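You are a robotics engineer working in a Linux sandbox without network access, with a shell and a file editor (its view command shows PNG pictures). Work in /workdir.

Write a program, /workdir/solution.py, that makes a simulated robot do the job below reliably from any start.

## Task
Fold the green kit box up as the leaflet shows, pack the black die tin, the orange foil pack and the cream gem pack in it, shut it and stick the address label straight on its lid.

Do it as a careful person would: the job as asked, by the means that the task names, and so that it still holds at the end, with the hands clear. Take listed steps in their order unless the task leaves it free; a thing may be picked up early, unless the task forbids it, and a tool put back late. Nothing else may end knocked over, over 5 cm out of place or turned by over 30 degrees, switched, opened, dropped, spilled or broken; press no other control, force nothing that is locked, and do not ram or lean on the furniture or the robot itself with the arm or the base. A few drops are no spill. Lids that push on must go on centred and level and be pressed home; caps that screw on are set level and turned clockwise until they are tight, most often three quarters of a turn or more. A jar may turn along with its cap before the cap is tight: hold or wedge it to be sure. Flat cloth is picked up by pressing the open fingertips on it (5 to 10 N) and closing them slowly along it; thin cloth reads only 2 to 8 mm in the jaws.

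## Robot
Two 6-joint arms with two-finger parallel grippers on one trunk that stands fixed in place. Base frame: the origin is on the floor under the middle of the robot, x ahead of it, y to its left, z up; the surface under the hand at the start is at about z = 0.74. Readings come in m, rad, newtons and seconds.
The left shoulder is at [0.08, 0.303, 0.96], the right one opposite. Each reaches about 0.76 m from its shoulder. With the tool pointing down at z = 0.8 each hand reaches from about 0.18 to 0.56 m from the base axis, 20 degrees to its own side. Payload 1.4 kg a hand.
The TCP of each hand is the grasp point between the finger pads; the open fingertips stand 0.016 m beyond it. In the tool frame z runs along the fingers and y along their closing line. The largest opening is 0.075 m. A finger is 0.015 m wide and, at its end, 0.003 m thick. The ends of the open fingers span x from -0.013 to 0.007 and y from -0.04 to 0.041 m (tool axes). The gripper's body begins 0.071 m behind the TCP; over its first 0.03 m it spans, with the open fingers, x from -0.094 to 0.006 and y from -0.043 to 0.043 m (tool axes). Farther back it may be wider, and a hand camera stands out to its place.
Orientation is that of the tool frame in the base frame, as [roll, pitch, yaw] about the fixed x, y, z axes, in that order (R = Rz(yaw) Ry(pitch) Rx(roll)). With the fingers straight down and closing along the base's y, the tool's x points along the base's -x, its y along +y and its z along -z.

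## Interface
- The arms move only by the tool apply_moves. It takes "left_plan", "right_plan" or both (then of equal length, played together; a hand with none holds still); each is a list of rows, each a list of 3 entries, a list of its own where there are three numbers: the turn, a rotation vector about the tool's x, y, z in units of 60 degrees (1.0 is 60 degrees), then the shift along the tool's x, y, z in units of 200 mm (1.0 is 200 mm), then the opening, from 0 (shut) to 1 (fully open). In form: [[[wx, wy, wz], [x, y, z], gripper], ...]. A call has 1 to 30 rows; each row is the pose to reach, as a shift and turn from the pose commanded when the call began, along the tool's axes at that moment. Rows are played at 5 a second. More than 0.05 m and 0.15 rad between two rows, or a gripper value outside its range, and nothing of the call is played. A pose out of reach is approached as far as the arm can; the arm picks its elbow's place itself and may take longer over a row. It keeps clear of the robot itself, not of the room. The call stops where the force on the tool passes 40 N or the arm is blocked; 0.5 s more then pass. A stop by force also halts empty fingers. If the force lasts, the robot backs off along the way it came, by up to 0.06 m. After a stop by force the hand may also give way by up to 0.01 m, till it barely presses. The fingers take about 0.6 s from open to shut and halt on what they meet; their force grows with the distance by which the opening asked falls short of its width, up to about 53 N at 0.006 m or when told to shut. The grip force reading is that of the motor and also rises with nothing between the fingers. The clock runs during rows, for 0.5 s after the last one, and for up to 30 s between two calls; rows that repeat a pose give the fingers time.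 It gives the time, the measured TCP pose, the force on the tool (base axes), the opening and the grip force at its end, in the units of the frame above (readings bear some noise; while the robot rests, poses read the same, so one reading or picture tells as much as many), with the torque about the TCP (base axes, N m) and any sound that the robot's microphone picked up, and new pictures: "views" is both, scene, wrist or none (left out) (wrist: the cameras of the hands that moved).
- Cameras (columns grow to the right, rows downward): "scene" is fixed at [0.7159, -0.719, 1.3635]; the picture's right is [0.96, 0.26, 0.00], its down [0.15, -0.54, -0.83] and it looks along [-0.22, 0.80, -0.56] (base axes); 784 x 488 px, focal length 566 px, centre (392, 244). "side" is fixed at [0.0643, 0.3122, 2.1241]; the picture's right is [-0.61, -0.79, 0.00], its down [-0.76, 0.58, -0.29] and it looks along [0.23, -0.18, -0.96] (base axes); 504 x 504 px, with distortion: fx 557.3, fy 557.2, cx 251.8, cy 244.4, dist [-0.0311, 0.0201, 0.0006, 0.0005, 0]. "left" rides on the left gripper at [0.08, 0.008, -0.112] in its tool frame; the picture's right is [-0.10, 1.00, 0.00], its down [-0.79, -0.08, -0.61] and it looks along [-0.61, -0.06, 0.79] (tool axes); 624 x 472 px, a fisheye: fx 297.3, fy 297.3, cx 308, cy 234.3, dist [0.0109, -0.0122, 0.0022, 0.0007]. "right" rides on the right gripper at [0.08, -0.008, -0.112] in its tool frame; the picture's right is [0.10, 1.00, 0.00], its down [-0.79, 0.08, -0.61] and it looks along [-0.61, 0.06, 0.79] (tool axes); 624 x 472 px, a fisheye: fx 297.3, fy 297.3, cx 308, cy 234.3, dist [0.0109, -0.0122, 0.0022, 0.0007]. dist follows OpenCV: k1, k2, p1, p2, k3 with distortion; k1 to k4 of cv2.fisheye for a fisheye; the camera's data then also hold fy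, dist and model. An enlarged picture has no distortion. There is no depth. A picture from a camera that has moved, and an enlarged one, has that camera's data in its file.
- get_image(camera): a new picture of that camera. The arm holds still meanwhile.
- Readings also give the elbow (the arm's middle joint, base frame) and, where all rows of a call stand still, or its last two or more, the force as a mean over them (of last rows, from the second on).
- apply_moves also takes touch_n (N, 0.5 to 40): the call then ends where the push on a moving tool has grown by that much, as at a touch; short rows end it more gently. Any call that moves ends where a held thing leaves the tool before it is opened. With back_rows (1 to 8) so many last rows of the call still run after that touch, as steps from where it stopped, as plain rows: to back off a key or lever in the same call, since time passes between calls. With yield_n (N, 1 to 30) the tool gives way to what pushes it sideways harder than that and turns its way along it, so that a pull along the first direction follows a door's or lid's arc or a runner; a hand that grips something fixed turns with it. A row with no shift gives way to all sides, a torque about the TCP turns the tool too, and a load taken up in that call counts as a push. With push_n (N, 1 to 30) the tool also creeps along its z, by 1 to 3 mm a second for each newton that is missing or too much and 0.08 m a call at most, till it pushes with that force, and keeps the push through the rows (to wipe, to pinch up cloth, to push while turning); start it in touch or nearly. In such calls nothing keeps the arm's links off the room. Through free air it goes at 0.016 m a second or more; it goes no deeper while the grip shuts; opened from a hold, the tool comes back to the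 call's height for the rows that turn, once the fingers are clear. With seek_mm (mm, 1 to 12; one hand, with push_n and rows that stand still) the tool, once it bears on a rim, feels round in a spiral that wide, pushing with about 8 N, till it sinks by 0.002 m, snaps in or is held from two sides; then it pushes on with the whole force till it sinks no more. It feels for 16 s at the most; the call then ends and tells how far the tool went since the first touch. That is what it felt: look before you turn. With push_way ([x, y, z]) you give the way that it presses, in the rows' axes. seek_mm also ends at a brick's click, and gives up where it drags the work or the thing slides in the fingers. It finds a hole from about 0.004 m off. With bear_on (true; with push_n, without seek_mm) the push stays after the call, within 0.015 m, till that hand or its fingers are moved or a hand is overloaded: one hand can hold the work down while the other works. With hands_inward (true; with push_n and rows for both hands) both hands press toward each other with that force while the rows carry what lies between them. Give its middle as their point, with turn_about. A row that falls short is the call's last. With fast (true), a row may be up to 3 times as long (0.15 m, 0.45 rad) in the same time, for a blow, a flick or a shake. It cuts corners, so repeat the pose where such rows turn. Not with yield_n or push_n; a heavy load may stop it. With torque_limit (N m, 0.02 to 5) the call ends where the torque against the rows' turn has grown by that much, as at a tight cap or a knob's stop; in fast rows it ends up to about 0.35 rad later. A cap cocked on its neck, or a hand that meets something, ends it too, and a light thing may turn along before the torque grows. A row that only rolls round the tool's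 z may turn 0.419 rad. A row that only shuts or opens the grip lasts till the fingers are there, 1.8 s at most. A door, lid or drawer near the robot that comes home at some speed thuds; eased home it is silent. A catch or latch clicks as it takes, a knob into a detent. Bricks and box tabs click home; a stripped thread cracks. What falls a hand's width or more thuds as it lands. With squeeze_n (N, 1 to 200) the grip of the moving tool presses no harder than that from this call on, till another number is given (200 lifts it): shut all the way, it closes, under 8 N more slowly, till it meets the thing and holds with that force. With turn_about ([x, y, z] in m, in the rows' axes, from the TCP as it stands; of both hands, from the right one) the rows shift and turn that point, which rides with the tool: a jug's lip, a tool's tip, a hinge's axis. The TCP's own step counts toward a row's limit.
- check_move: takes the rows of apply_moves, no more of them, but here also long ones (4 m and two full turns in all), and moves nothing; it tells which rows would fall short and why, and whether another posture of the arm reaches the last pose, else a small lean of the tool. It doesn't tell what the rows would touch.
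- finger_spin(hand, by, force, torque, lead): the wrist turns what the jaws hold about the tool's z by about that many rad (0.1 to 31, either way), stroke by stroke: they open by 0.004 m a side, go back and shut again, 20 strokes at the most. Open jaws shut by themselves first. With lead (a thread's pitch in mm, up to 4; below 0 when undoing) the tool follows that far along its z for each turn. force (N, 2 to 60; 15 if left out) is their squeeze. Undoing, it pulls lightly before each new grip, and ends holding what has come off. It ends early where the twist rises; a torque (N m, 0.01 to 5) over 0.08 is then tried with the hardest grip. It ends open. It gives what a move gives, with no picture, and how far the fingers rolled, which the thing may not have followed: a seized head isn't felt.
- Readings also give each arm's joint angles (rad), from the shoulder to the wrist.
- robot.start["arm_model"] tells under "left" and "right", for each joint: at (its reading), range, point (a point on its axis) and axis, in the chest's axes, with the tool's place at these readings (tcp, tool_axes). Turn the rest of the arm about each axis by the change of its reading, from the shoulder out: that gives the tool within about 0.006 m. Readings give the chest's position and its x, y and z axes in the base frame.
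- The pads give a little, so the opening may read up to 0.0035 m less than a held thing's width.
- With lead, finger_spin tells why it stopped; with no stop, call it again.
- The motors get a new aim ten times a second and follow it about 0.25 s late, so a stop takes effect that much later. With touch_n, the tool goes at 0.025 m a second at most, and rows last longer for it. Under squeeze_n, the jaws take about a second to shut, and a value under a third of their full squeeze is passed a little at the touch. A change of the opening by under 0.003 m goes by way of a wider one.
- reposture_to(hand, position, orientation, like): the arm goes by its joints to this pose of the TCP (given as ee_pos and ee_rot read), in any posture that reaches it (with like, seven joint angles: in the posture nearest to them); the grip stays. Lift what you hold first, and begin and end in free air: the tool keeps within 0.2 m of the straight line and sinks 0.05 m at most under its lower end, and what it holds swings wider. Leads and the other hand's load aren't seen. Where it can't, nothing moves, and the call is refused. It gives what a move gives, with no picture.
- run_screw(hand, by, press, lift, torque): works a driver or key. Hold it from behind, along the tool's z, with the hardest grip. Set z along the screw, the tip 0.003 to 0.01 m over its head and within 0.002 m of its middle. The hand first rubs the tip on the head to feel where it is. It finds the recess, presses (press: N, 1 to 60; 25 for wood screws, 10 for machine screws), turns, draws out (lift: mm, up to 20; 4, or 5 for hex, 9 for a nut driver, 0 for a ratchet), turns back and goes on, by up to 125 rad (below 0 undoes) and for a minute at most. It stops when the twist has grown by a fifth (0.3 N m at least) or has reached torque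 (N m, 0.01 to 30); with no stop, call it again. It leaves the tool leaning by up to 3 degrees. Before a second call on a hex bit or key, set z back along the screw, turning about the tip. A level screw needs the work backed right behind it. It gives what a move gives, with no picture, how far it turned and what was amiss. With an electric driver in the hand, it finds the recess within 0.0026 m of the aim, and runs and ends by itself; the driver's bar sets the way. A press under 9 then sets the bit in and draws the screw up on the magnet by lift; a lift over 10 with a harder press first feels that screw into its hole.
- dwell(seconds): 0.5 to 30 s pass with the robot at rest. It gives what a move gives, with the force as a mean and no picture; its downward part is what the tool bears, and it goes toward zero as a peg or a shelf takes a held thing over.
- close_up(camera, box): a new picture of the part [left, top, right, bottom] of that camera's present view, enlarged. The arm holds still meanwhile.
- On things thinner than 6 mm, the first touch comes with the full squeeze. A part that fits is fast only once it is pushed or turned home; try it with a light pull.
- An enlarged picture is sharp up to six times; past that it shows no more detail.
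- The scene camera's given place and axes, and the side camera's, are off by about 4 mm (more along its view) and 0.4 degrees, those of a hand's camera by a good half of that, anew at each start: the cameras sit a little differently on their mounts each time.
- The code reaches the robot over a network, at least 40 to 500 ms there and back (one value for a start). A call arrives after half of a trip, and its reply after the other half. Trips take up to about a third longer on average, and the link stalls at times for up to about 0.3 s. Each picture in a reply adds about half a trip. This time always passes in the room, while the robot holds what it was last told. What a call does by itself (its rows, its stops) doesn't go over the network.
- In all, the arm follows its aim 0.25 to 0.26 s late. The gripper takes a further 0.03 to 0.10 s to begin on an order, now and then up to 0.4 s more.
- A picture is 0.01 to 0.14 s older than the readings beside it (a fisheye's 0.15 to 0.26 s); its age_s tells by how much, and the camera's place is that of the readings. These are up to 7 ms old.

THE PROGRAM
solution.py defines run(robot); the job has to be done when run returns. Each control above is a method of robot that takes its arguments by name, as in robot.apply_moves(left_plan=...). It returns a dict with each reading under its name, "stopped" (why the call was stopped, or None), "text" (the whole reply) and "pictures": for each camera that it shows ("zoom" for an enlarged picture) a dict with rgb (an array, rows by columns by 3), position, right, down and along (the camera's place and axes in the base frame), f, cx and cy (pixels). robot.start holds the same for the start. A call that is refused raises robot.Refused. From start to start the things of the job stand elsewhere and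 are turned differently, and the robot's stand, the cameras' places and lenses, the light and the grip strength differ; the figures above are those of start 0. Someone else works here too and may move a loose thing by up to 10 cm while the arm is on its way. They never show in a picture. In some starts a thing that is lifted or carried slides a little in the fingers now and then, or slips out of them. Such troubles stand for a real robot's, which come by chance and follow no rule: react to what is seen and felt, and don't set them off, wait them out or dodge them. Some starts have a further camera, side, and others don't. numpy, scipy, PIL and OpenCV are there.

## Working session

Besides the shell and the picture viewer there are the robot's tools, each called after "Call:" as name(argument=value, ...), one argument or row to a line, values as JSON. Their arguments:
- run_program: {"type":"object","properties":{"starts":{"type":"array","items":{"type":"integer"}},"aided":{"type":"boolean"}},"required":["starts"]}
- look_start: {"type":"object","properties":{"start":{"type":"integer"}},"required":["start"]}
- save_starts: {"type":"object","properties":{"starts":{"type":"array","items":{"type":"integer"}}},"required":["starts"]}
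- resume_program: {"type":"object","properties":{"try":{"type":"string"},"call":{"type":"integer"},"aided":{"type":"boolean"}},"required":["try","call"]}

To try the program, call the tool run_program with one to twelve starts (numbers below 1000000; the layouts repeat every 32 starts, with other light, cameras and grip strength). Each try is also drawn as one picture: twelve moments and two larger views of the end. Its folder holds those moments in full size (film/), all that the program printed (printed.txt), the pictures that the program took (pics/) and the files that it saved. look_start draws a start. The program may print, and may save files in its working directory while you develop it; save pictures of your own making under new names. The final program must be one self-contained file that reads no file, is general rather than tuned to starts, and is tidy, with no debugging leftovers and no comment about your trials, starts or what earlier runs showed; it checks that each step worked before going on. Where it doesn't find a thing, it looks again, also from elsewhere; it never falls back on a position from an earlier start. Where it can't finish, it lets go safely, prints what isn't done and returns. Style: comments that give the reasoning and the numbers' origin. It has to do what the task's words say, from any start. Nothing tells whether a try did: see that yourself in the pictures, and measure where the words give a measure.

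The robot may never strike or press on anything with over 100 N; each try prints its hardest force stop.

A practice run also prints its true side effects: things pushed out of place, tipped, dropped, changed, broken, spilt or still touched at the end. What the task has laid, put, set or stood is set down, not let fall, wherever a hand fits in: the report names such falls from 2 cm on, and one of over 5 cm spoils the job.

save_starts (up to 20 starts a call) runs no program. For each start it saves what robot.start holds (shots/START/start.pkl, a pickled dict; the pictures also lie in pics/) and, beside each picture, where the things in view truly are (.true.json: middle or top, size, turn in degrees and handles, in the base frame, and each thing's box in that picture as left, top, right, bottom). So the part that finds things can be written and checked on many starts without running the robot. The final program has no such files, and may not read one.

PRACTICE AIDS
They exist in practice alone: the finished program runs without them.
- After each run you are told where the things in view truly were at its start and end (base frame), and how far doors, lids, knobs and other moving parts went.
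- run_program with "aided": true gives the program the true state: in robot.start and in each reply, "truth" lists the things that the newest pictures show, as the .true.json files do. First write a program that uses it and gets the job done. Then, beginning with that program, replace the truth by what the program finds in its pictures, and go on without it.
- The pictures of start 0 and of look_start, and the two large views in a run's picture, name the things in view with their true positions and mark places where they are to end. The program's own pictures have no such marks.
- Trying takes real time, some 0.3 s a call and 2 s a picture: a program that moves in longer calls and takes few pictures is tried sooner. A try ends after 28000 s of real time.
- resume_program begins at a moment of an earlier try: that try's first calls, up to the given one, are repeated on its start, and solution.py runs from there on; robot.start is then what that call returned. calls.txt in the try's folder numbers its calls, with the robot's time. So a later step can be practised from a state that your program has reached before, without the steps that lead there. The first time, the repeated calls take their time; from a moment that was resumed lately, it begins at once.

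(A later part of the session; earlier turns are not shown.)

```bash
cd /workdir; cat src/4_job.py; cat src/9_run.py
```

```text
# ---------------------------------------------------------------------------- the job

# A crease keeps about 0.6 of what it is bent beyond 10 degrees, so a panel that is to stand
# upright is folded over to 150 or so. It resists with about 1.8 N mm for each mm of its length.
CREASE = 1.8
NEAR = -Y  # toward the robot, in the box's frame
WORK = flat_pose(400, 0, -90)  # about where the box is worked
HEART = np.array([0, 60, 0])  # the middle of the smallest circle round the blank
CELL = 4  # of the map of the table
TRUNK = 110  # the front of the robot's trunk
FEEDER = np.array([120, 118, 75])
LYING = np.array([0, 0, 1, 1, 1, 0])  # the ways in which a thing on the table can move


def aim(frame, place, lean=(0, 0), camera=NEAR, width=0, point=TIP, force=(0, 0, 0)):
    """The goal that puts a point of the tool at a place in a frame.

    The fingers point down, but the wrist leans toward the frame's x and y by the two angles
    of lean. The hand's camera is on the given side, and the jaws close across that way.
    """
    camera, lean = unit(camera), np.r_[lean, 0]
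    across = np.cross(Z, camera)
    turn = (frame[:3, :3] @ rotation(-camera * (lean @ across)) @ rotation(across * (lean @ camera))
            @ np.array([camera, -across, -Z]).T)
    return Goal(pose(turn, carry(frame, place) - turn @ point), width, frame[:3, :3] @ force, point)


def fingertip(camera, way, width, x=0):
    """The end of that finger which lies on the given side."""
    return x, -np.sign(np.cross(Z, camera) @ way) * (width / 2 + 1), TIP[2]


def resistance(angle, span, lever):
    """The force that bends a crease of this length, at a lever; it is elastic up to 10 degrees."""
    return CREASE * span / lever * np.clip(angle / 10, 0, 1)


class Station:
    """The arms and the box, with the moves and looks that all steps use."""

    def __init__(self, robot):
        self.rig, self.box = Rig(robot), kit_box()
        self.left, self.right = self.rig.arms
        self.angles = self.box.angles
        self.label = address_label()

    def go(self, paths, **options):
        self.rig.go(paths, **options)

    def arm(self, side):
        return self.right if side > 0 else self.left

    def at(self, *arguments, **named):
        return aim(self.box.place, *arguments, **named)

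    def panel(self, name, angles):
        """Where a panel lies in the box's frame at the given crease angles."""
        return self.box.folded(angles)[name]

    def miss(self, arm):
        """How far a hand's working point is from its goal, in the box's axes."""
        return (carry(arm.tool, arm.goal.point) - carry(arm.goal.tool, arm.goal.point)) @ self.box.place[:3, :3]

    @staticmethod
    def over(goal, height=110):
        """The goal lifted clear of the walls and the feeder, which stand 75 mm high."""
        return goal.but(force=(0, 0, 0)).shifted(Z * max(0, height - carry(goal.tool, TIP)[2]))

    def travel(self, arm, goal, height=110):
        return [self.over(arm.goal, height), self.over(goal, height), goal]

    def aside(self, arm, x=205, y=-35, z=130):
        """Out of the other hand's way, with the box in view."""
        return self.at((arm.side * x, y, z), (arm.side * 10, 0))

    def clears_wall(self, arm, goal):
        centres, radii = arm.balls(goal)
        return (centres[:, 1] + radii).max() < self.wall

    def overlook(self, arm, spot, height=135):
        """A look at a spot of the table, which is to lie between the camera and the fingers.

        For a far spot the hand leans, since an arm near full stretch is unsteady.
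        """
        way = np.r_[spot[:2], 0] - arm.foot
        out, lean = unit(way), np.interp(norm(way), (320, 520), (0, 30))
        for far in np.arange(min(norm(way) + 60, 370 + 3 * lean), 200, -15):
            goal = aim(np.eye(4), arm.foot + out * far + Z * height, -out[:2] * lean, -out)
            if self.clears_wall(arm, goal):
                return goal
            lean = min(30, lean + 5)
        return self.aside(arm)

    def park(self, *arms, **place):
        paths = {}
        for arm in arms:  # the hand turns only once it is out beside the lid
            high, end = self.over(arm.goal), self.aside(arm, **place)
            paths[arm] = [high, high.shifted(0.8 * (carry(end.tool, TIP) - carry(high.tool, TIP))), end]
        self.go(paths, rest=1)
        for arm in arms:
            self.rig.sync(arm)

    def pinch(self, arm, goal, gap=30, height=110, back=35):
        """Slide the open jaws over a panel and shut them on it."""
        wide = goal.but(width=gap)
        self.go({arm: self.travel(arm, wide.backed(back), height) + [wide]})
        self.go({arm: [goal.but(width=0)]}, squeeze_n=200)
        if not 1 < arm.width < 5:  # 3 mm card reads a little over 2
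            raise Blocked(f'the {arm.name} jaws did not shut on card')

    def press(self, arm, goal, force, give=0, **options):
        """Press down at a goal. Each mm of error in height would add 3 N, so feel for it first."""
        self.go({arm: [goal.shifted(Z * 3), goal.but(force=-Z * min(force, 12))]}, step=4, **options)
        felt = carry(arm.tool, goal.point)[2] - carry(goal.tool, goal.point)[2]
        goal = goal.shifted(Z * (np.clip(felt, -6, 6) - give))
        self.go({arm: [goal.but(force=-Z * (force + 12) / 2), goal.but(force=-Z * force)]}, **options)

    def release(self, arm, gap=22, back=45):
        wide = arm.goal.but(width=gap, force=(0, 0, 0))
        self.go({arm: [wide, wide, wide.backed(back)]}, squeeze_n=200)

    def views(self):
        return [self.rig.view(camera) for camera in ('left', 'right', 'scene')]

    def look(self, moved=None):
        """Fit the box to new pictures; moved gives creases that have turned, and about how far."""
        self.track(self.views(), moved or {})

    def rest(self, moved=None):
        self.park(*self.rig.arms)
        self.look(moved)

    def track(self, views, moved):
        self.angles.update(moved)
        # Panels that lie low keep their angles; standing ones get nudged and creep.
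        low = {name: frame[2, 2] > cos(25) and abs(frame[2, 3]) < 60
               for name, frame in self.box.folded(self.angles).items()}
        doubts = {name: 10 if name in moved else 0.3 if low[name] else 3 for name in self.angles}
        # First the place, from the panels that have not moved; then crease by crease outward.
        box, loose = self.box, LYING * (0, 0, 3, 8, 8, 0)
        unknown = [name for name in box.names if name in moved and 'top' not in name]
        steady, before = ~box.riding(unknown), box.place
        share, place = box.fit(views, loose, reaches=(14, 8, 5), only=steady)[0], box.place
        if share < 0.4:  # it has been pushed, or someone has moved it
            box.place = before
            box.search(views, 130, range(-40, 41, 4), 5)
            if box.fit(views, loose, reaches=(14, 8, 5), only=steady)[0] < share:
                box.place = place
        while unknown:
            name = unknown.pop(0)
            choices = [{name: angle} for angle in range(-48 if 'ear' in name else -8, 126, 4)]
            if 'inner' in name:  # a wall's top is too narrow to be found, so it bends along
                choices = [{name: angle, name.replace('inner wall', 'wall top'): max(0, angle - 20) * 9 / 7}
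                           for angle in np.r_[0:20:4, 20:96:2]]
            expected = {crease: self.angles[crease] for crease in choices[0]}
            box.scan(views, [expected] + choices, box.riding([name]))
        return box.fit(views, loose, doubts, (8, 5, 3, 2))

    def back_off(self):
        """Let go of any card and draw both hands back the way they point."""
        for arm in self.rig.arms:
            if carry(arm.tool, TIP)[2] < 110:
                self.release(arm, max(arm.width, 22), 40)
        self.park(*self.rig.arms)


class Survey(Station):
    """Measuring the arms, mapping the table and bringing the blank to where it is worked."""

    # Looks at the blank, in WORK and mirrored for the left arm: the fingertips' place, the lean
    # and the camera's side. They span the postures that the folding uses.
    LOOKS = [((200, -60, 200), (10, 0), (0, -1)), ((130, -40, 130), (25, -10), (0, -1)),
             ((150, -20, 130), (50, 0), (0, -1)), ((200, 60, 140), (35, -35), (0, -1)),
             ((120, 0, 150), (20, -25), (0, -1)), ((150, 40, 190), (25, -20), (1, -1)),
             ((130, 30, 150), (50, -25), (1, 0)), ((130, -40, 150), (35, -10), (1, 0)),
             ((140, 0, 170), (8, 0), (1, 0)), ((180, -80, 170), (0, 10), (0, -1)),
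             ((240, -20, 190), (10, -10), (-1, -2))]

    def survey(self):
        for _ in range(3):
            views, scenes = [], []
            for k, ((x, y, z), (out, away), (side, ahead)) in enumerate(self.LOOKS):
                self.go({arm: [aim(WORK, (arm.side * x, y, z), (arm.side * out, away),
                                   (arm.side * side, ahead, 0))] for arm in self.rig.arms}, rest=3)
                for arm in self.rig.arms:
                    self.rig.sync(arm)
                views += [self.rig.view(arm.name) for arm in self.rig.arms]
                if k % 5 == 0:
                    scenes.append(self.rig.view('scene'))
            if self.calibrate(views, scenes):
                self.chart(views)
                self.target = self.workplace()
                return
        raise Unfinished('the blank was not seen well enough to measure the arms')

    def calibrate(self, views, scenes):
        """Find the blank, and the arms' errors that make all pictures of it agree."""
        box = self.box
        box.place = flat_pose(420, 0, 0)
        box.search(scenes + views[:6], 240, range(0, 360, 6), 6)
        for rough in (True, False):
            blank, sights = box.place, []
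            for view in views:
                view.camera, view.doubt = view.placed(view.arm.errors), np.repeat([3, 15], 3)
                if rough:  # an unmeasured hand may be 6 degrees off, too far for a fit of edges
                    box.search([view], 72, range(-9, 10, 3), 4)
                    view.camera, box.place = blank @ inverse(box.place) @ view.camera, blank
                share, count, covariance = box.fit([view], np.zeros(6), reaches=(20, 12, 8, 5, 3, 2, 2))
                if share > 0.6 and count > 80:
                    # The joints' friction leaves about 0.1 degree and 0.4 mm unexplained.
                    spread = covariance[6:, 6:] + np.diag(np.repeat([0.1, 0.4], 3) ** 2)
                    sights.append((view, np.linalg.inv(np.linalg.cholesky(spread))))
                box.place = blank
            if any(sum(view.arm is arm for view, _ in sights) < 7 for arm in self.rig.arms):
                return False
            misfit = self.adjust(sights, blank)
        for view in views:
            view.camera = view.placed(view.arm.errors)
        for view in scenes:
            view.doubt = np.repeat([0.5, 6], 3)
        self.rig.scene_error = max((box.fit([view], np.zeros(6))[1], k, inverse(view.given) @ view.camera)
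                                   for k, view in enumerate(scenes))[2]
        for arm in self.rig.arms:
            arm.goal = Goal(arm.truth(arm.command), arm.goal.width)
        return misfit < 2.5  # more means that the blank did not lie still

    def adjust(self, sights, blank):
        """Least squares for both arms' errors and the blank's place; gives the misfit left."""
        sizes = np.r_[ERROR_SIZES, ERROR_SIZES, 10, 30, 30]

        def unpack(x):
            x = x * sizes
            errors = dict(zip(self.rig.arms, x[:-3].reshape(2, -1)))
            return errors, twist(np.r_[0, 0, x[-3:], 0], blank[:3, 3])

        def misses(x):
            errors, moved = unpack(x)
            result = []
            for view, scale in sights:
                seen, told = moved @ view.camera, view.placed(errors[view.arm])
                result.append(scale @ np.r_[rotation_vector(seen[:3, :3] @ told[:3, :3].T),
                                            seen[:3, 3] - told[:3, 3]])
            return np.array(result)

        x, weights = np.zeros(len(sizes)), np.ones(len(sights))
        for stage in range(6):
            miss = misses(x)
            if stage < 3:
                slopes = np.stack([(misses(x + step) - miss) / 0.01 for step in np.eye(len(x)) * 0.01], -1)
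            if stage > 1:
                weights = 1 / (1 + (miss ** 2).mean(1) / 4)
            weighted = slopes * weights[:, None, None]
            x -= np.linalg.solve(np.einsum('vij,vik->jk', weighted, slopes) + np.eye(len(x)),
                                 np.einsum('vij,vi->j', weighted, miss) + x)
        errors, moved = unpack(x)
        for arm in self.rig.arms:
            arm.errors = errors[arm]
        self.box.place = moved @ blank
        return np.percentile(np.sqrt((misses(x) ** 2).mean(1)), 80)

    def chart(self, views):
        """Map how far each spot of the table is from anything on it, and find the loose things."""
        ground = grid(np.arange(0, 860, CELL), np.arange(-680, 860, CELL))
        seen = bare = light = wood = 0
        for view in views:
            colours, sees = view.colours(ground), view.sees(ground)
            plain = sees & is_wood(colours)
            seen, bare = seen + sees, bare + (plain | sees & is_card(colours))
            wood, light = wood + plain, light + plain * colours[..., 1]
        # A tall thing hides other spots from each side, so a spot is free if a third see it so.
        taken = cv2.medianBlur((bare < 0.35 * seen).astype(np.uint8), 5)
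        taken[:230 // CELL] = 0  # beyond the table's near edge there is only the robot's trunk
        taken[:TRUNK // CELL] = 1
        inside, outside = (cv2.distanceTransform(part, cv2.DIST_L2, 3) for part in (taken, 1 - taken))
        self.room = (outside - inside) * CELL
        # The room's wall stands at the table's left end.
        strip = slice(340 // CELL, 560 // CELL)
        self.wall = ground[0, wood[strip].sum(0) > 0.3 * seen[strip].sum(0), 1].max()
        # The floor is wooden too, but darker: the table's near edge is a step in brightness
        # that runs across at least 200 mm of the middle.
        light = np.where(wood > 3, light / np.maximum(wood, 1), np.nan)[:, abs(ground[0, :, 1]) < 400]
        darker, valid = light[:-8] < 0.85 * light[8:], np.isfinite(light[:-8] + light[8:])
        rows = np.flatnonzero((darker.sum(1) > 0.6 * valid.sum(1)) & (darker.sum(1) > 200 / CELL))
        rows = rows[rows < 420 / CELL]
        self.near_edge = rows.max() * CELL + 8 if len(rows) else 0
        self.label.place = flat_pose(450, -380, -90, FEEDER[2])
        self.label.search([view for view in views if view.arm is self.right], 200, range(-88, 90, 4), 4)
        self.feeder = self.label.place

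    def clearance(self, points):
        cells = np.clip((points[..., :2] + (0, 680)) / CELL + 0.5, 0, np.array(self.room.shape) - 1)
        return self.room[cells[..., 0].astype(int), cells[..., 1].astype(int)]

    def crowding(self, places, yaw):
        """By how much the blank, at each of these places, lacks 10 mm of room all round."""
        rim = carry(flat_pose(0, 0, yaw), np.c_[self.box.rim[::2, 1:3], 0 * self.box.rim[::2, 0]])
        return np.maximum(0, 10 - self.clearance(places[:, None] + rim).min(1))

    def feeder_gap(self, points):
        """How far points are from the feeder, whose middle is 38 mm beyond the label's."""
        return norm(np.maximum(0, abs(carry(inverse(self.feeder), points)[..., :2] - (0, 38)) - FEEDER[:2] / 2))

    def workplace(self):
        """Where the blank is best folded: in reach, with room for the hands at both its ends."""
        places = grid(np.arange(365, 421, 5), np.arange(-120, 121, 5)).reshape(-1, 3)
        # A finger stands 15 mm beyond the left end, beside the low board. At the right end the
        # whole hand has to pass the feeder.
        left = places[:, None] + carry(flat_pose(0, 0, -90), [(-245, y, 0) for y in (-20, 0, 20)])
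        right = places[:, None] + carry(flat_pose(0, 0, -90), [(245, y, 0) for y in (-20, 20, 60)])
        gaps = self.feeder_gap(right)
        cost = (self.crowding(places, -90) + 2 * np.maximum(0, 22 - self.clearance(left).min(1))
                + 2 * np.maximum(0, 55 - gaps.min(1)) + 0.2 * np.maximum(0, 105 - gaps.min(1))
                + 2 * np.maximum(0, self.near_edge + 78 - places[:, 0])
                + 1.5 * np.maximum(0, 375 - places[:, 0])
                + ((places[:, 0] - 388) / 15) ** 2 + ((places[:, 1] + 10) / 40) ** 2)
        return places[cost.argmin()]

    def place_blank(self):
        """Turn the blank's lid away from the robot, at each stage where there is most room."""
        places = grid(np.arange(330, 531, 10), np.arange(-160, 161, 10)).reshape(-1, 3)
        for attempt in range(24):
            here, yaw = self.box.place[:3, 3], yaw_of(self.box.place)
            turn, goal = wrap(-90 - yaw), self.target
            if abs(turn) < 3 and abs(goal - here)[:2].max() < 6:
                return
            if abs(turn) > 25:
                cost = sum(self.crowding(places, yaw + ahead)
                           for ahead in np.linspace(0, np.clip(turn, -45, 45), 5))
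                goal = places[(cost + 0.1 * norm(places - here) + 0.1 * norm(places - goal)).argmin()]
                if norm(goal - here) > 35 and attempt < 14:  # first make room for the turn
                    turn = 0
            shift = (goal - here) * min(1, 50 / max(norm(goal - here), 1))
            # The tips slip on the card about as much as the card does on the table.
            self.drag(np.clip(2 * turn, -60, 60), 1.9 * shift)
            self.find_blank(yaw + np.clip(turn, -30, 30), here + shift)
        raise Unfinished('the blank could not be turned to face the robot')

    def drag(self, turn, shift):
        """Press two fingertips on the blank's flat side walls and slide them."""
        middle = pose(WORK[:3, :3], carry(self.box.place, Y * 10))
        shift = WORK[:3, :3].T @ shift
        lean = np.interp(middle[0, 3], (330, 430), (10, -12))  # keeps the cameras off the trunk
        radius = 135 if self.angles['front wall'] > 30 else 115  # clear of any standing ears

        def spot(arm, part):
            return rotation(Z * turn * (part - 0.5)) @ X * arm.side * radius + shift * part

        def at(arm, part, z, down=0, pull=0):
            way = unit(spot(arm, part + 0.01) - spot(arm, part))
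            return aim(middle, spot(arm, part) + Z * z, (arm.side * 20, lean), force=way * pull - Z * down)

        arms = self.rig.arms
        with suppress(Blocked):  # the next look tells how far the blank has come
            self.go({arm: self.travel(arm, at(arm, 0, 14), 60) for arm in arms})
            self.go({arm: [at(arm, 0, 3), at(arm, 0, 2, 8)] for arm in arms}, step=6)
            self.go({arm: [at(arm, part, 2, 8, 5) for part in np.linspace(0, 1, 7)] + [at(arm, 1, 3, 3)]
                     for arm in arms}, step=15)
        self.go({arm: [self.over(arm.goal, 25), aim(WORK, (arm.side * 150, -20, 150), (arm.side * 10, 0))]
                 for arm in arms}, rest=1)
        for arm in arms:
            self.rig.sync(arm)

    def find_blank(self, yaw, place):
        views = [self.rig.view(arm.name) for arm in self.rig.arms]
        self.box.place = flat_pose(*place[:2], yaw)
        self.box.search(views, 160, range(-44, 45, 4), 5)
        self.track(views, {})



class Job(Labelling):
    """The whole job, in the leaflet's order."""

    def work(self):
        steps = [('find the blank', self.survey),
                 ('turn it to face the robot', self.place_blank),
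                 ('lift the edges of its sides', self.prise_sides),
                 ('raise the front wall', self.raise_front_wall),
                 ('turn in the ears', self.turn_in_ears),
                 ('raise the back wall and lock the right side', self.lock_right),
                 ('lock the left side', self.lock_left),
                 ('pack the goods', self.pack_goods),
                 ('fold the flap and the wings', self.prepare_lid),
                 ('shut the lid', self.shut_lid),
                 ('stick the label on', self.stick_label)]
        for done, (_, step) in enumerate(steps):
            try:
                step()
            except (Unfinished, self.rig.robot.Refused) as reason:
                print(f'Stopped: {reason}.')
                print('Not done:', '; '.join(what for what, _ in steps[done:]))
                self.give_up()
                return
        print('The box is folded, packed, shut and labelled.')

    def give_up(self):
        try:
            self.back_off()
        except (Unfinished, self.rig.robot.Refused) as reason:
            print(f'The hands could not be drawn clear: {reason}.')


def run(robot):
    Job(robot).work()
```

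```bash
cd /workdir; cat dev/v_spot.py; cat dev/full.py; cat dev/hook.py dev/devjob.py; sed -n 1,75p src/5_fold.py
```

```text
import sys; sys.path[:0]=['/workdir','/workdir/dev']
from v_hand import *
from devjob import f
d=sys.argv[1]; job=Job.__new__(Job); job.box=kit_box(); job.angles=job.box.angles; G={g.name:g for g in kit_goods()}; L=[]
fit=Sheet.fit; search=Sheet.search
def fit2(s,*a,**k): r=fit(s,*a,**k); L.append('%.2f/%d'%r[:2]); return r
def search2(s,*a,**k): r=search(s,*a,**k); L.append('s%.2f'%r); return r
Sheet.fit=fit2; Sheet.search=search2
for r in records(d):
    job.box.place=r['place']; job.angles.update(r['angles'])
    if r['tag']=='good' and (len(sys.argv)<3 or str(r['n']) in sys.argv[2:]):
        for g in G.values():
            c=r['views'][0].camera; L.clear(); t=job.spot_good(g,r['views'][0],r['gplace'][:2,3],r['radius']); r['views'][0].camera=c
            if t or g.name==r['good']: print(r['n'],g.name[:4],t,f(g.model.place[:3,3]) if t else '',' '.join(L))
import sys; sys.path[:0]=['/workdir','/workdir/dev']
from devjob import *
def run(robot): drive(robot,Dev,STEPS)
"""dev harness: logs, records views with truth, checkpoints"""
import sys,pickle,time,copy,traceback,os
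sys.path[:0]=['/workdir','/workdir/dev']
import numpy as np, prog
from prog import *
np.set_printoptions(precision=1,suppress=True,linewidth=200)
class Count:
    def __init__(s,robot,n=0): s.robot=robot; s.n=n; s.start=robot.start; s.Refused=robot.Refused; s.truth={}; s.clock=0; s.pics=0
    def __getattr__(s,k):
        if k.startswith('__'): raise AttributeError(k)
        f=getattr(s.robot,k)
        def g(**a):
            s.n+=1
            try: r=f(**a)
            except s.Refused as e: print('  REFUSED',k,str(e)[:200]); raise
            s.clock=r.get('clock',s.clock)
            if k in('get_image','close_up'):
                s.pics+=1
                for t in r.get('truth',[]): s.truth[t['name']]=dict(t,n=s.n)
            extra=[l[:170] for l in r['text'].split('\n') if l and not l.startswith(('left_','right_','chest','clock','truth')) and 'joints allow' not in l and 'stops so far' not in l]
            if extra and k!='get_image': print('  !',s.n,extra)
            return r
        return g
GAINS={}
def record(job,tag,**k):
    def strip(v):
        if isinstance(v,list): return [strip(x) for x in v]
        if isinstance(v,View):
            w=copy.copy(v); w.__dict__={a:b for a,b in v.__dict__.items() if a not in('image','images','arm','lens')}; w.lens={a:b for a,b in v.lens.items() if a!='rgb'}
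            w.png=cv2.imencode('.png',v.lens['rgb'])[1]; w.armname=v.arm.name if v.arm else None; return w
        return copy.deepcopy(v)
    rig=job.rig
    with open('rec.pkl','ab') as f: pickle.dump(dict(tag=tag,n=rig.robot.n,truth=copy.deepcopy(rig.robot.truth),place=job.box.place.copy(),angles=dict(job.angles),arms=copy.deepcopy(rig.arms),scene_error=rig.scene_error,**{a:strip(b) for a,b in k.items()}),f)
def records(d):
    with open(d+'/rec.pkl','rb') as f:
        while True:
            try: r=pickle.load(f)
            except EOFError: return
            def fix(v):
                if isinstance(v,list): [fix(x) for x in v]
                if isinstance(v,View):
                    v.lens['rgb']=cv2.imdecode(v.png,1); v.arm={a.name:a for a in r['arms']}.get(v.armname); v.gains=getattr(v,'gains',None) if hasattr(v,'gains') else GAINS.setdefault((d,v.armname),v.cast()); v.prepare()
            for v in r.values(): fix(v)
            yield r
def true_box(truth,fresh=0):
    A={k[14:].replace('lid wing','wing').replace('tuck flap','flap'):t['now'] for k,t in truth.items() if 'now' in t and t['n']>=fresh}
    t=truth.get('green kit box'); B=flat_pose(t['centre'][0]*1000,t['centre'][1]*1000,t['yaw']) if t and t['n']>=fresh else None
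    for w,sg in(('front',-1),('back',1)):
        for k in('left','right'):
            e=truth.get(f'green kit box {k} {w} ear')
            if e and e['n']>=fresh and w+' wall' not in A and B is not None and 'axis' in e:
                a=B[:3,:3].T@e['axis']; A[w+' wall']=(atan(a[2],sg*a[1])+20)%180-20
    return B,A
def true_pose(t): return flat_pose(t['centre'][0]*1000,t['centre'][1]*1000,t['yaw'],t['foot_top_z'][0]*1000-740)
def short(n): return n.replace('right ','R').replace('left ','L').replace(' wall','').replace(' ','')
def save(job,name):
    r=job.rig.robot; job=copy.copy(job); job.__class__=Job; job.rig.robot=None
    with open(name+'.pkl','wb') as f: pickle.dump((job,r.n,r.truth),f)
    job.rig.robot=r; print('==',name,'call',r.n,'t',round(r.clock))
def drive(robot,cls,steps,ck=None):
    sys.stdout=open('log.txt','w',buffering=1)
    if ck:
        job,n,truth=pickle.load(open(ck,'rb')); job.__class__=cls; job.rig.robot=Count(robot,n); job.rig.robot.truth=truth; upgrade(job)
    else: job=cls(Count(robot))
    try:
        for s in steps: getattr(job,s)(); save(job,s)
    except Exception as e: print('FAILED',repr(e),[f'{f.name}:{f.lineno}' for f in traceback.extract_tb(e.__traceback__)][1:]); save(job,'failed')
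    return job
def checkpoint_at(run,n,base=None):
    """job state just after the look that ended at call n"""
    import glob
    out=f'/workdir/ck/{os.path.basename(run)}_{n}.pkl'
    if not os.path.exists(out):
        job,_,_=pickle.load(open(base or [p for p in glob.glob(run+'/*.pkl') if 'rec' not in p][0],'rb'))
        r=next(r for r in records(run) if r['n']==n and r['tag']=='track')
        job.rig.arms=job.rig.left,job.rig.right=job.left,job.right=r['arms']; job.box.place=r['place']; job.angles.update(r['angles'])
        Job.track(job,r['views'],r['moved']); pickle.dump((job,n,r['truth']),open(out,'wb'))
    return out
STEPS='survey place_blank prise_sides raise_front_wall turn_in_ears lock_right lock_left pack_goods prepare_lid shut_lid stick_label'.split()
def after(step): return STEPS[STEPS.index(step)+1:]

def upgrade(job):
    r=job.rig; r.carriers={'left':r.left,'right':r.right,'scene':None}
    if not hasattr(r,'gains'): r.gains=dict.fromkeys(r.carriers,np.ones(3))
    new=kit_box(); new.place=job.box.place; new.angles=job.angles; job.box=new
    new=address_label(); new.place=job.label.place; job.label=new
    if not hasattr(job,'wall'): job.wall=590
from hook import *
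def f(v): return '('+','.join('%.0f'%x if abs(x)>=10 else '%.1f'%x for x in v)+')'
class Dev(Job):
    verbose=True
    def calibrate(s,views,scenes):
        record(s,'survey',views=views,scenes=scenes); t=time.time(); ok=super().calibrate(views,scenes); B,_=true_box(s.rig.robot.truth)
        print('cal',ok,round(time.time()-t,1),'s',f(difference(B,s.box.place)[2:5]) if B is not None else ''); return ok
    def adjust(s,sights,blank):
        m=super().adjust(sights,blank); print(' adjust',len(sights),round(m,2)); return m
    def workplace(s):
        t=super().workplace(); print('target',t,'edge',s.near_edge,'wall',s.wall,'label',f(s.label.place[:2,3]),round(yaw_of(s.label.place))); return t
    def drag(s,turn,shift):
        print('drag',round(turn),f(shift[:2])); s.verbose=False
        try: super().drag(turn,shift)
        finally: s.verbose=True
    def track(s,views,moved):
        record(s,'track',views=views,moved=moved); old=dict(s.angles); B0=s.box.place; r=super().track(views,moved)
        B,A=true_box(s.rig.robot.truth,s.rig.robot.n-len(views)+1)
        print(' look',s.rig.robot.n,'%.2f %d'%r[:2],f([*s.box.place[:2,3],yaw_of(s.box.place)]),'err',f(difference(B,s.box.place)[2:5]) if B is not None else '',
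              ' '.join('%s %.0f/%s'%(short(k),v,'%.0f'%A[k] if k in A else '?') for k,v in s.angles.items() if k in moved or abs(v-old[k])>2.5 or abs(v-A.get(k,v))>3))
        return r
    def go(s,paths,**k):
        fr=k.pop('_frame',None) or sys._getframe(1)
        try: super().go(paths,**k)
        except Unfinished as e: print('  STOP',fr.f_code.co_name,fr.f_lineno,repr(e)[:150]); raise
        finally:
            if s.verbose and fr.f_code.co_name not in('park','survey'):
                B=s.box.place; o=''
                for a,p in paths.items():
                    g=p[-1]; q=carry(inverse(B)@g.tool,g.point)
                    o+=' %s %s e%s r%.0f F%s w%.1f'%(a.name[0].upper(),f(q),f(carry(inverse(B)@a.tool,g.point)-q),norm(difference(g.tool,a.tool)[:3]),f(np.round(B[:3,:3].T@a.force)),a.width)
                print('  .',s.rig.robot.n,fr.f_code.co_name+o.replace('.0,',',').replace('.0)',')'))
    def peek(s,names='',cam='side'):
        n=s.rig.robot.n; s.rig.robot.get_image(camera=cam); B,A=true_box(s.rig.robot.truth,n+1)
        print('   peek',' '.join('%s %.0f'%(short(k),v) for k,v in A.items() if any(x in short(k) for x in names.split())),f([*B[:2,3],yaw_of(B)]) if B is not None else '')
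        return A
    def zoom(s,p,half=110,cam='scene'):
        v=s.rig.view(cam); P=carry(s.box.place,p); x,y=v.pixels(P); r=half*v.lens['f']/norm(P-v.eye)
        s.rig.robot.close_up(camera=cam,box=[int(x-r),int(y-r*.75),int(x+r),int(y+r*.75)])
    def tr(s,good):
        k=[k for k in s.rig.robot.truth if k.endswith(good.name)]; t=s.rig.robot.truth[k[0]] if k else None
        if not t or t['n']<s.rig.robot.n-2: return 'unseen'
        c=carry(good.model.place,(0,0,good.size[2]/2)); return 'err '+f(c-(np.array(t['centre'])*1000-Z*740))+' %.1f'%((yaw_of(good.model.place)-t['yaw']+(90 if 'gem' in good.name else 0)+90)%180-90)
    def spot_good(s,good,views,near,radius):
        record(s,'good',views=[views],good=good.name,gplace=flat_pose(*near,0),radius=radius); r=super().spot_good(good,views,near,radius); P=good.model.place; Q=inverse(s.box.place)@P
        print(' spot',s.rig.robot.n,good.name,r,f([*P[:3,3],yaw_of(P)]),'inbox'+f([*Q[:3,3],(yaw_of(Q)+90)%180-90]) if norm(Q[:2,3])<130 else '',s.tr(good)); return r
    def in_hand(s,good,held):
        h=super().in_hand(good,held); print(' in_hand',s.rig.robot.n,f(difference(s.left.tool@held,good.model.place)),f(difference(held,h)),'pitch %.0f'%atan(h[2,0],-h[0,0]),s.tr(good)); return h
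    def ltr(s):
        s.rig.robot.get_image(camera='scene'); t=s.rig.robot.truth.get('address label'); B,_=true_box(s.rig.robot.truth,s.rig.robot.n)
        if t['n']<s.rig.robot.n or B is None: return 'unseen'
        return 'truth inbox '+f(carry(inverse(B),np.array(t['centre'])*1000-Z*740))+' yaw %.1f tilt %s z %s'%(wrap(t['yaw']-yaw_of(B)),t['tilt'],f(np.array(t['foot_top_z'])*1000-740))
    def fitlog(s):
        L=s.label
        def fit(views,*a,**k):
            record(s,'label',views=views,lplace=L.place); r=Sheet.fit(L,views,*a,**k); Q=inverse(s.box.place)@L.place
            print(' label',s.rig.robot.n,'%.2f %d'%r[:2],'inbox',f([*Q[:3,3],yaw_of(Q)]),f(list(L.angles.values())),s.ltr()); return r
        L.fit=fit
    def stick_label(s):
        s.fitlog()
        try: super().stick_label()
        finally: del s.label.fit
    def plan_peel(s):
        h,sl=super().plan_peel(); print('peel',sl,f(h[:3,0])); return h,sl
    def label_in_hand(s,held):
        h=super().label_in_hand(held); print(' held',None if h is None else f(difference(held,h))); return h
    def tab(s,side,tag=''):
        k='right' if side>0 else 'left'; n=s.rig.robot.n
        for cam in(('left','right')[side<0],'scene','side'):
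            try: s.rig.robot.get_image(camera=cam)
            except s.rig.robot.Refused: continue
            A=true_box(s.rig.robot.truth,n+1)[1]
            if all(k+' '+w in A for w in('outer wall','wall top','inner wall')): break
        o,t,i=(A.get(k+' '+w,np.nan) for w in('outer wall','wall top','inner wall')); a=s.arm(side)
        x=98.4+69*cos(o)+6.7*cos(o+t)+70.9*cos(o+t+i); z=1.5+69*sin(o)+6.7*sin(o+t)+70.9*sin(o+t+i)
        print('   tab',tag,'%.1f %.1f %.1f x %.1f z %.1f'%(o,t,i,x,z),'w %.1f'%a.width,'F',f(np.round(s.box.place[:3,:3].T@a.force)),'clicks',s.rig.clicks)

GRIP_Y = {1: -12, -1: -16}  # where each side wall is taken, clear of the other hand and the lid


class Folding(Survey):
    """From the flat blank to an open tray with both side walls locked."""

    def until(self, done, step, what, tries=3):
        """Repeat a step till the pictures show that it took."""
        for _ in range(tries):
            if done():
                return
            try:
                self.recentre()
                step()
            except Blocked:
                self.back_off()
                self.look(dict(self.angles))
        if not done():
            raise Unfinished(what)

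    def recentre(self):
        """Bring the box back if it has strayed further than the steps themselves nudge it."""
        if norm(self.box.place[:3, 3] - self.target) < 25 and abs(wrap(yaw_of(self.box.place) + 90)) < 10:
            return
        if self.angles['back wall'] < 30:
            self.place_blank()
        elif self.angles['lid'] < 30:
            self.hold_front(self.right)
            self.slide_box()

    def prise(self, arm, hinge, out, length, camera, to, pitch=0, squeeze=12, down=24):
        """Lift a flat panel's edge off the table, where no fingertip gets under it.

        One fingertip stands on the crease, the other grips the free edge, and the hand rolls.
        """
        def at(roll, gap, width, z=0, force=0, shift=0):
            lean = out * (np.degrees(3 / gap) - roll) + camera * pitch
            return self.at(hinge + out * (length - gap + shift) + Z * (3 + z), lean[:2], camera, width,
                           fingertip(camera, -out, gap, min(pitch, 6)), -Z * force)

        def pressing(width, force):  # both fingertips share the force
            goal = at(0, gap, width, 0, force, 3)
            return goal.but(point=goal.point * (1, 0, 1))

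        gap = min(JAWS, length + 7)
        self.go({arm: self.travel(arm, at(0, gap, gap, 14, shift=3))})
        self.go({arm: [at(0, gap, gap, shift=3), pressing(gap, down / 2), pressing(gap, down)]}, step=7)
        self.go({arm: [pressing(length - 8, down)]}, squeeze_n=squeeze)
        gap = arm.width
        self.go({arm: [at(roll, gap, length - 8, 0, down) for roll in np.linspace(0, to, int(to / 6) + 2)]})
        self.go({arm: [at(to, gap, JAWS, 0, 5), at(to, gap, JAWS, 10), at(to / 2, gap, JAWS, 70)]},
                squeeze_n=200)

    def hold_down(self, arm, x, y, lean=0):
        """Press on the blank, whose friction on the table then keeps it in place."""
        def at(z, force=0):
            return self.at((x, y, z), (arm.side * 21, lean), force=-Z * force)

        self.go({arm: self.travel(arm, at(16))})
        self.go({arm: [at(4), at(3, 12), at(2, 25)]}, step=6)

    def fold_over(self, arm, hinge, out, length, span, camera, start, to, leans, wedge=0, firm=0, dwell=0):
        """Get a fingertip under a prised panel and push it along its arc, far past upright.

        Leans gives the hand's lean at 0, 60 and 120 degrees.
        """
        reach = length - 15

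        def at(angle, radius, z=0, extra=0, inward=0, push=1):
            along, ahead = out * cos(angle) + Z * sin(angle), Z * cos(angle) - out * sin(angle)
            behind = np.interp(angle, (0, 40, 90), (0, 4, 8))  # where the finger's side bears
            lean = [np.interp(angle, (0, 60, 120), part) for part in zip(*leans)]
            force = ahead * (push * resistance(angle - start * (start > 50), span, radius) + extra)
            return self.at(hinge + along * radius - ahead * behind + Z * (1.5 + z), lean, camera,
```

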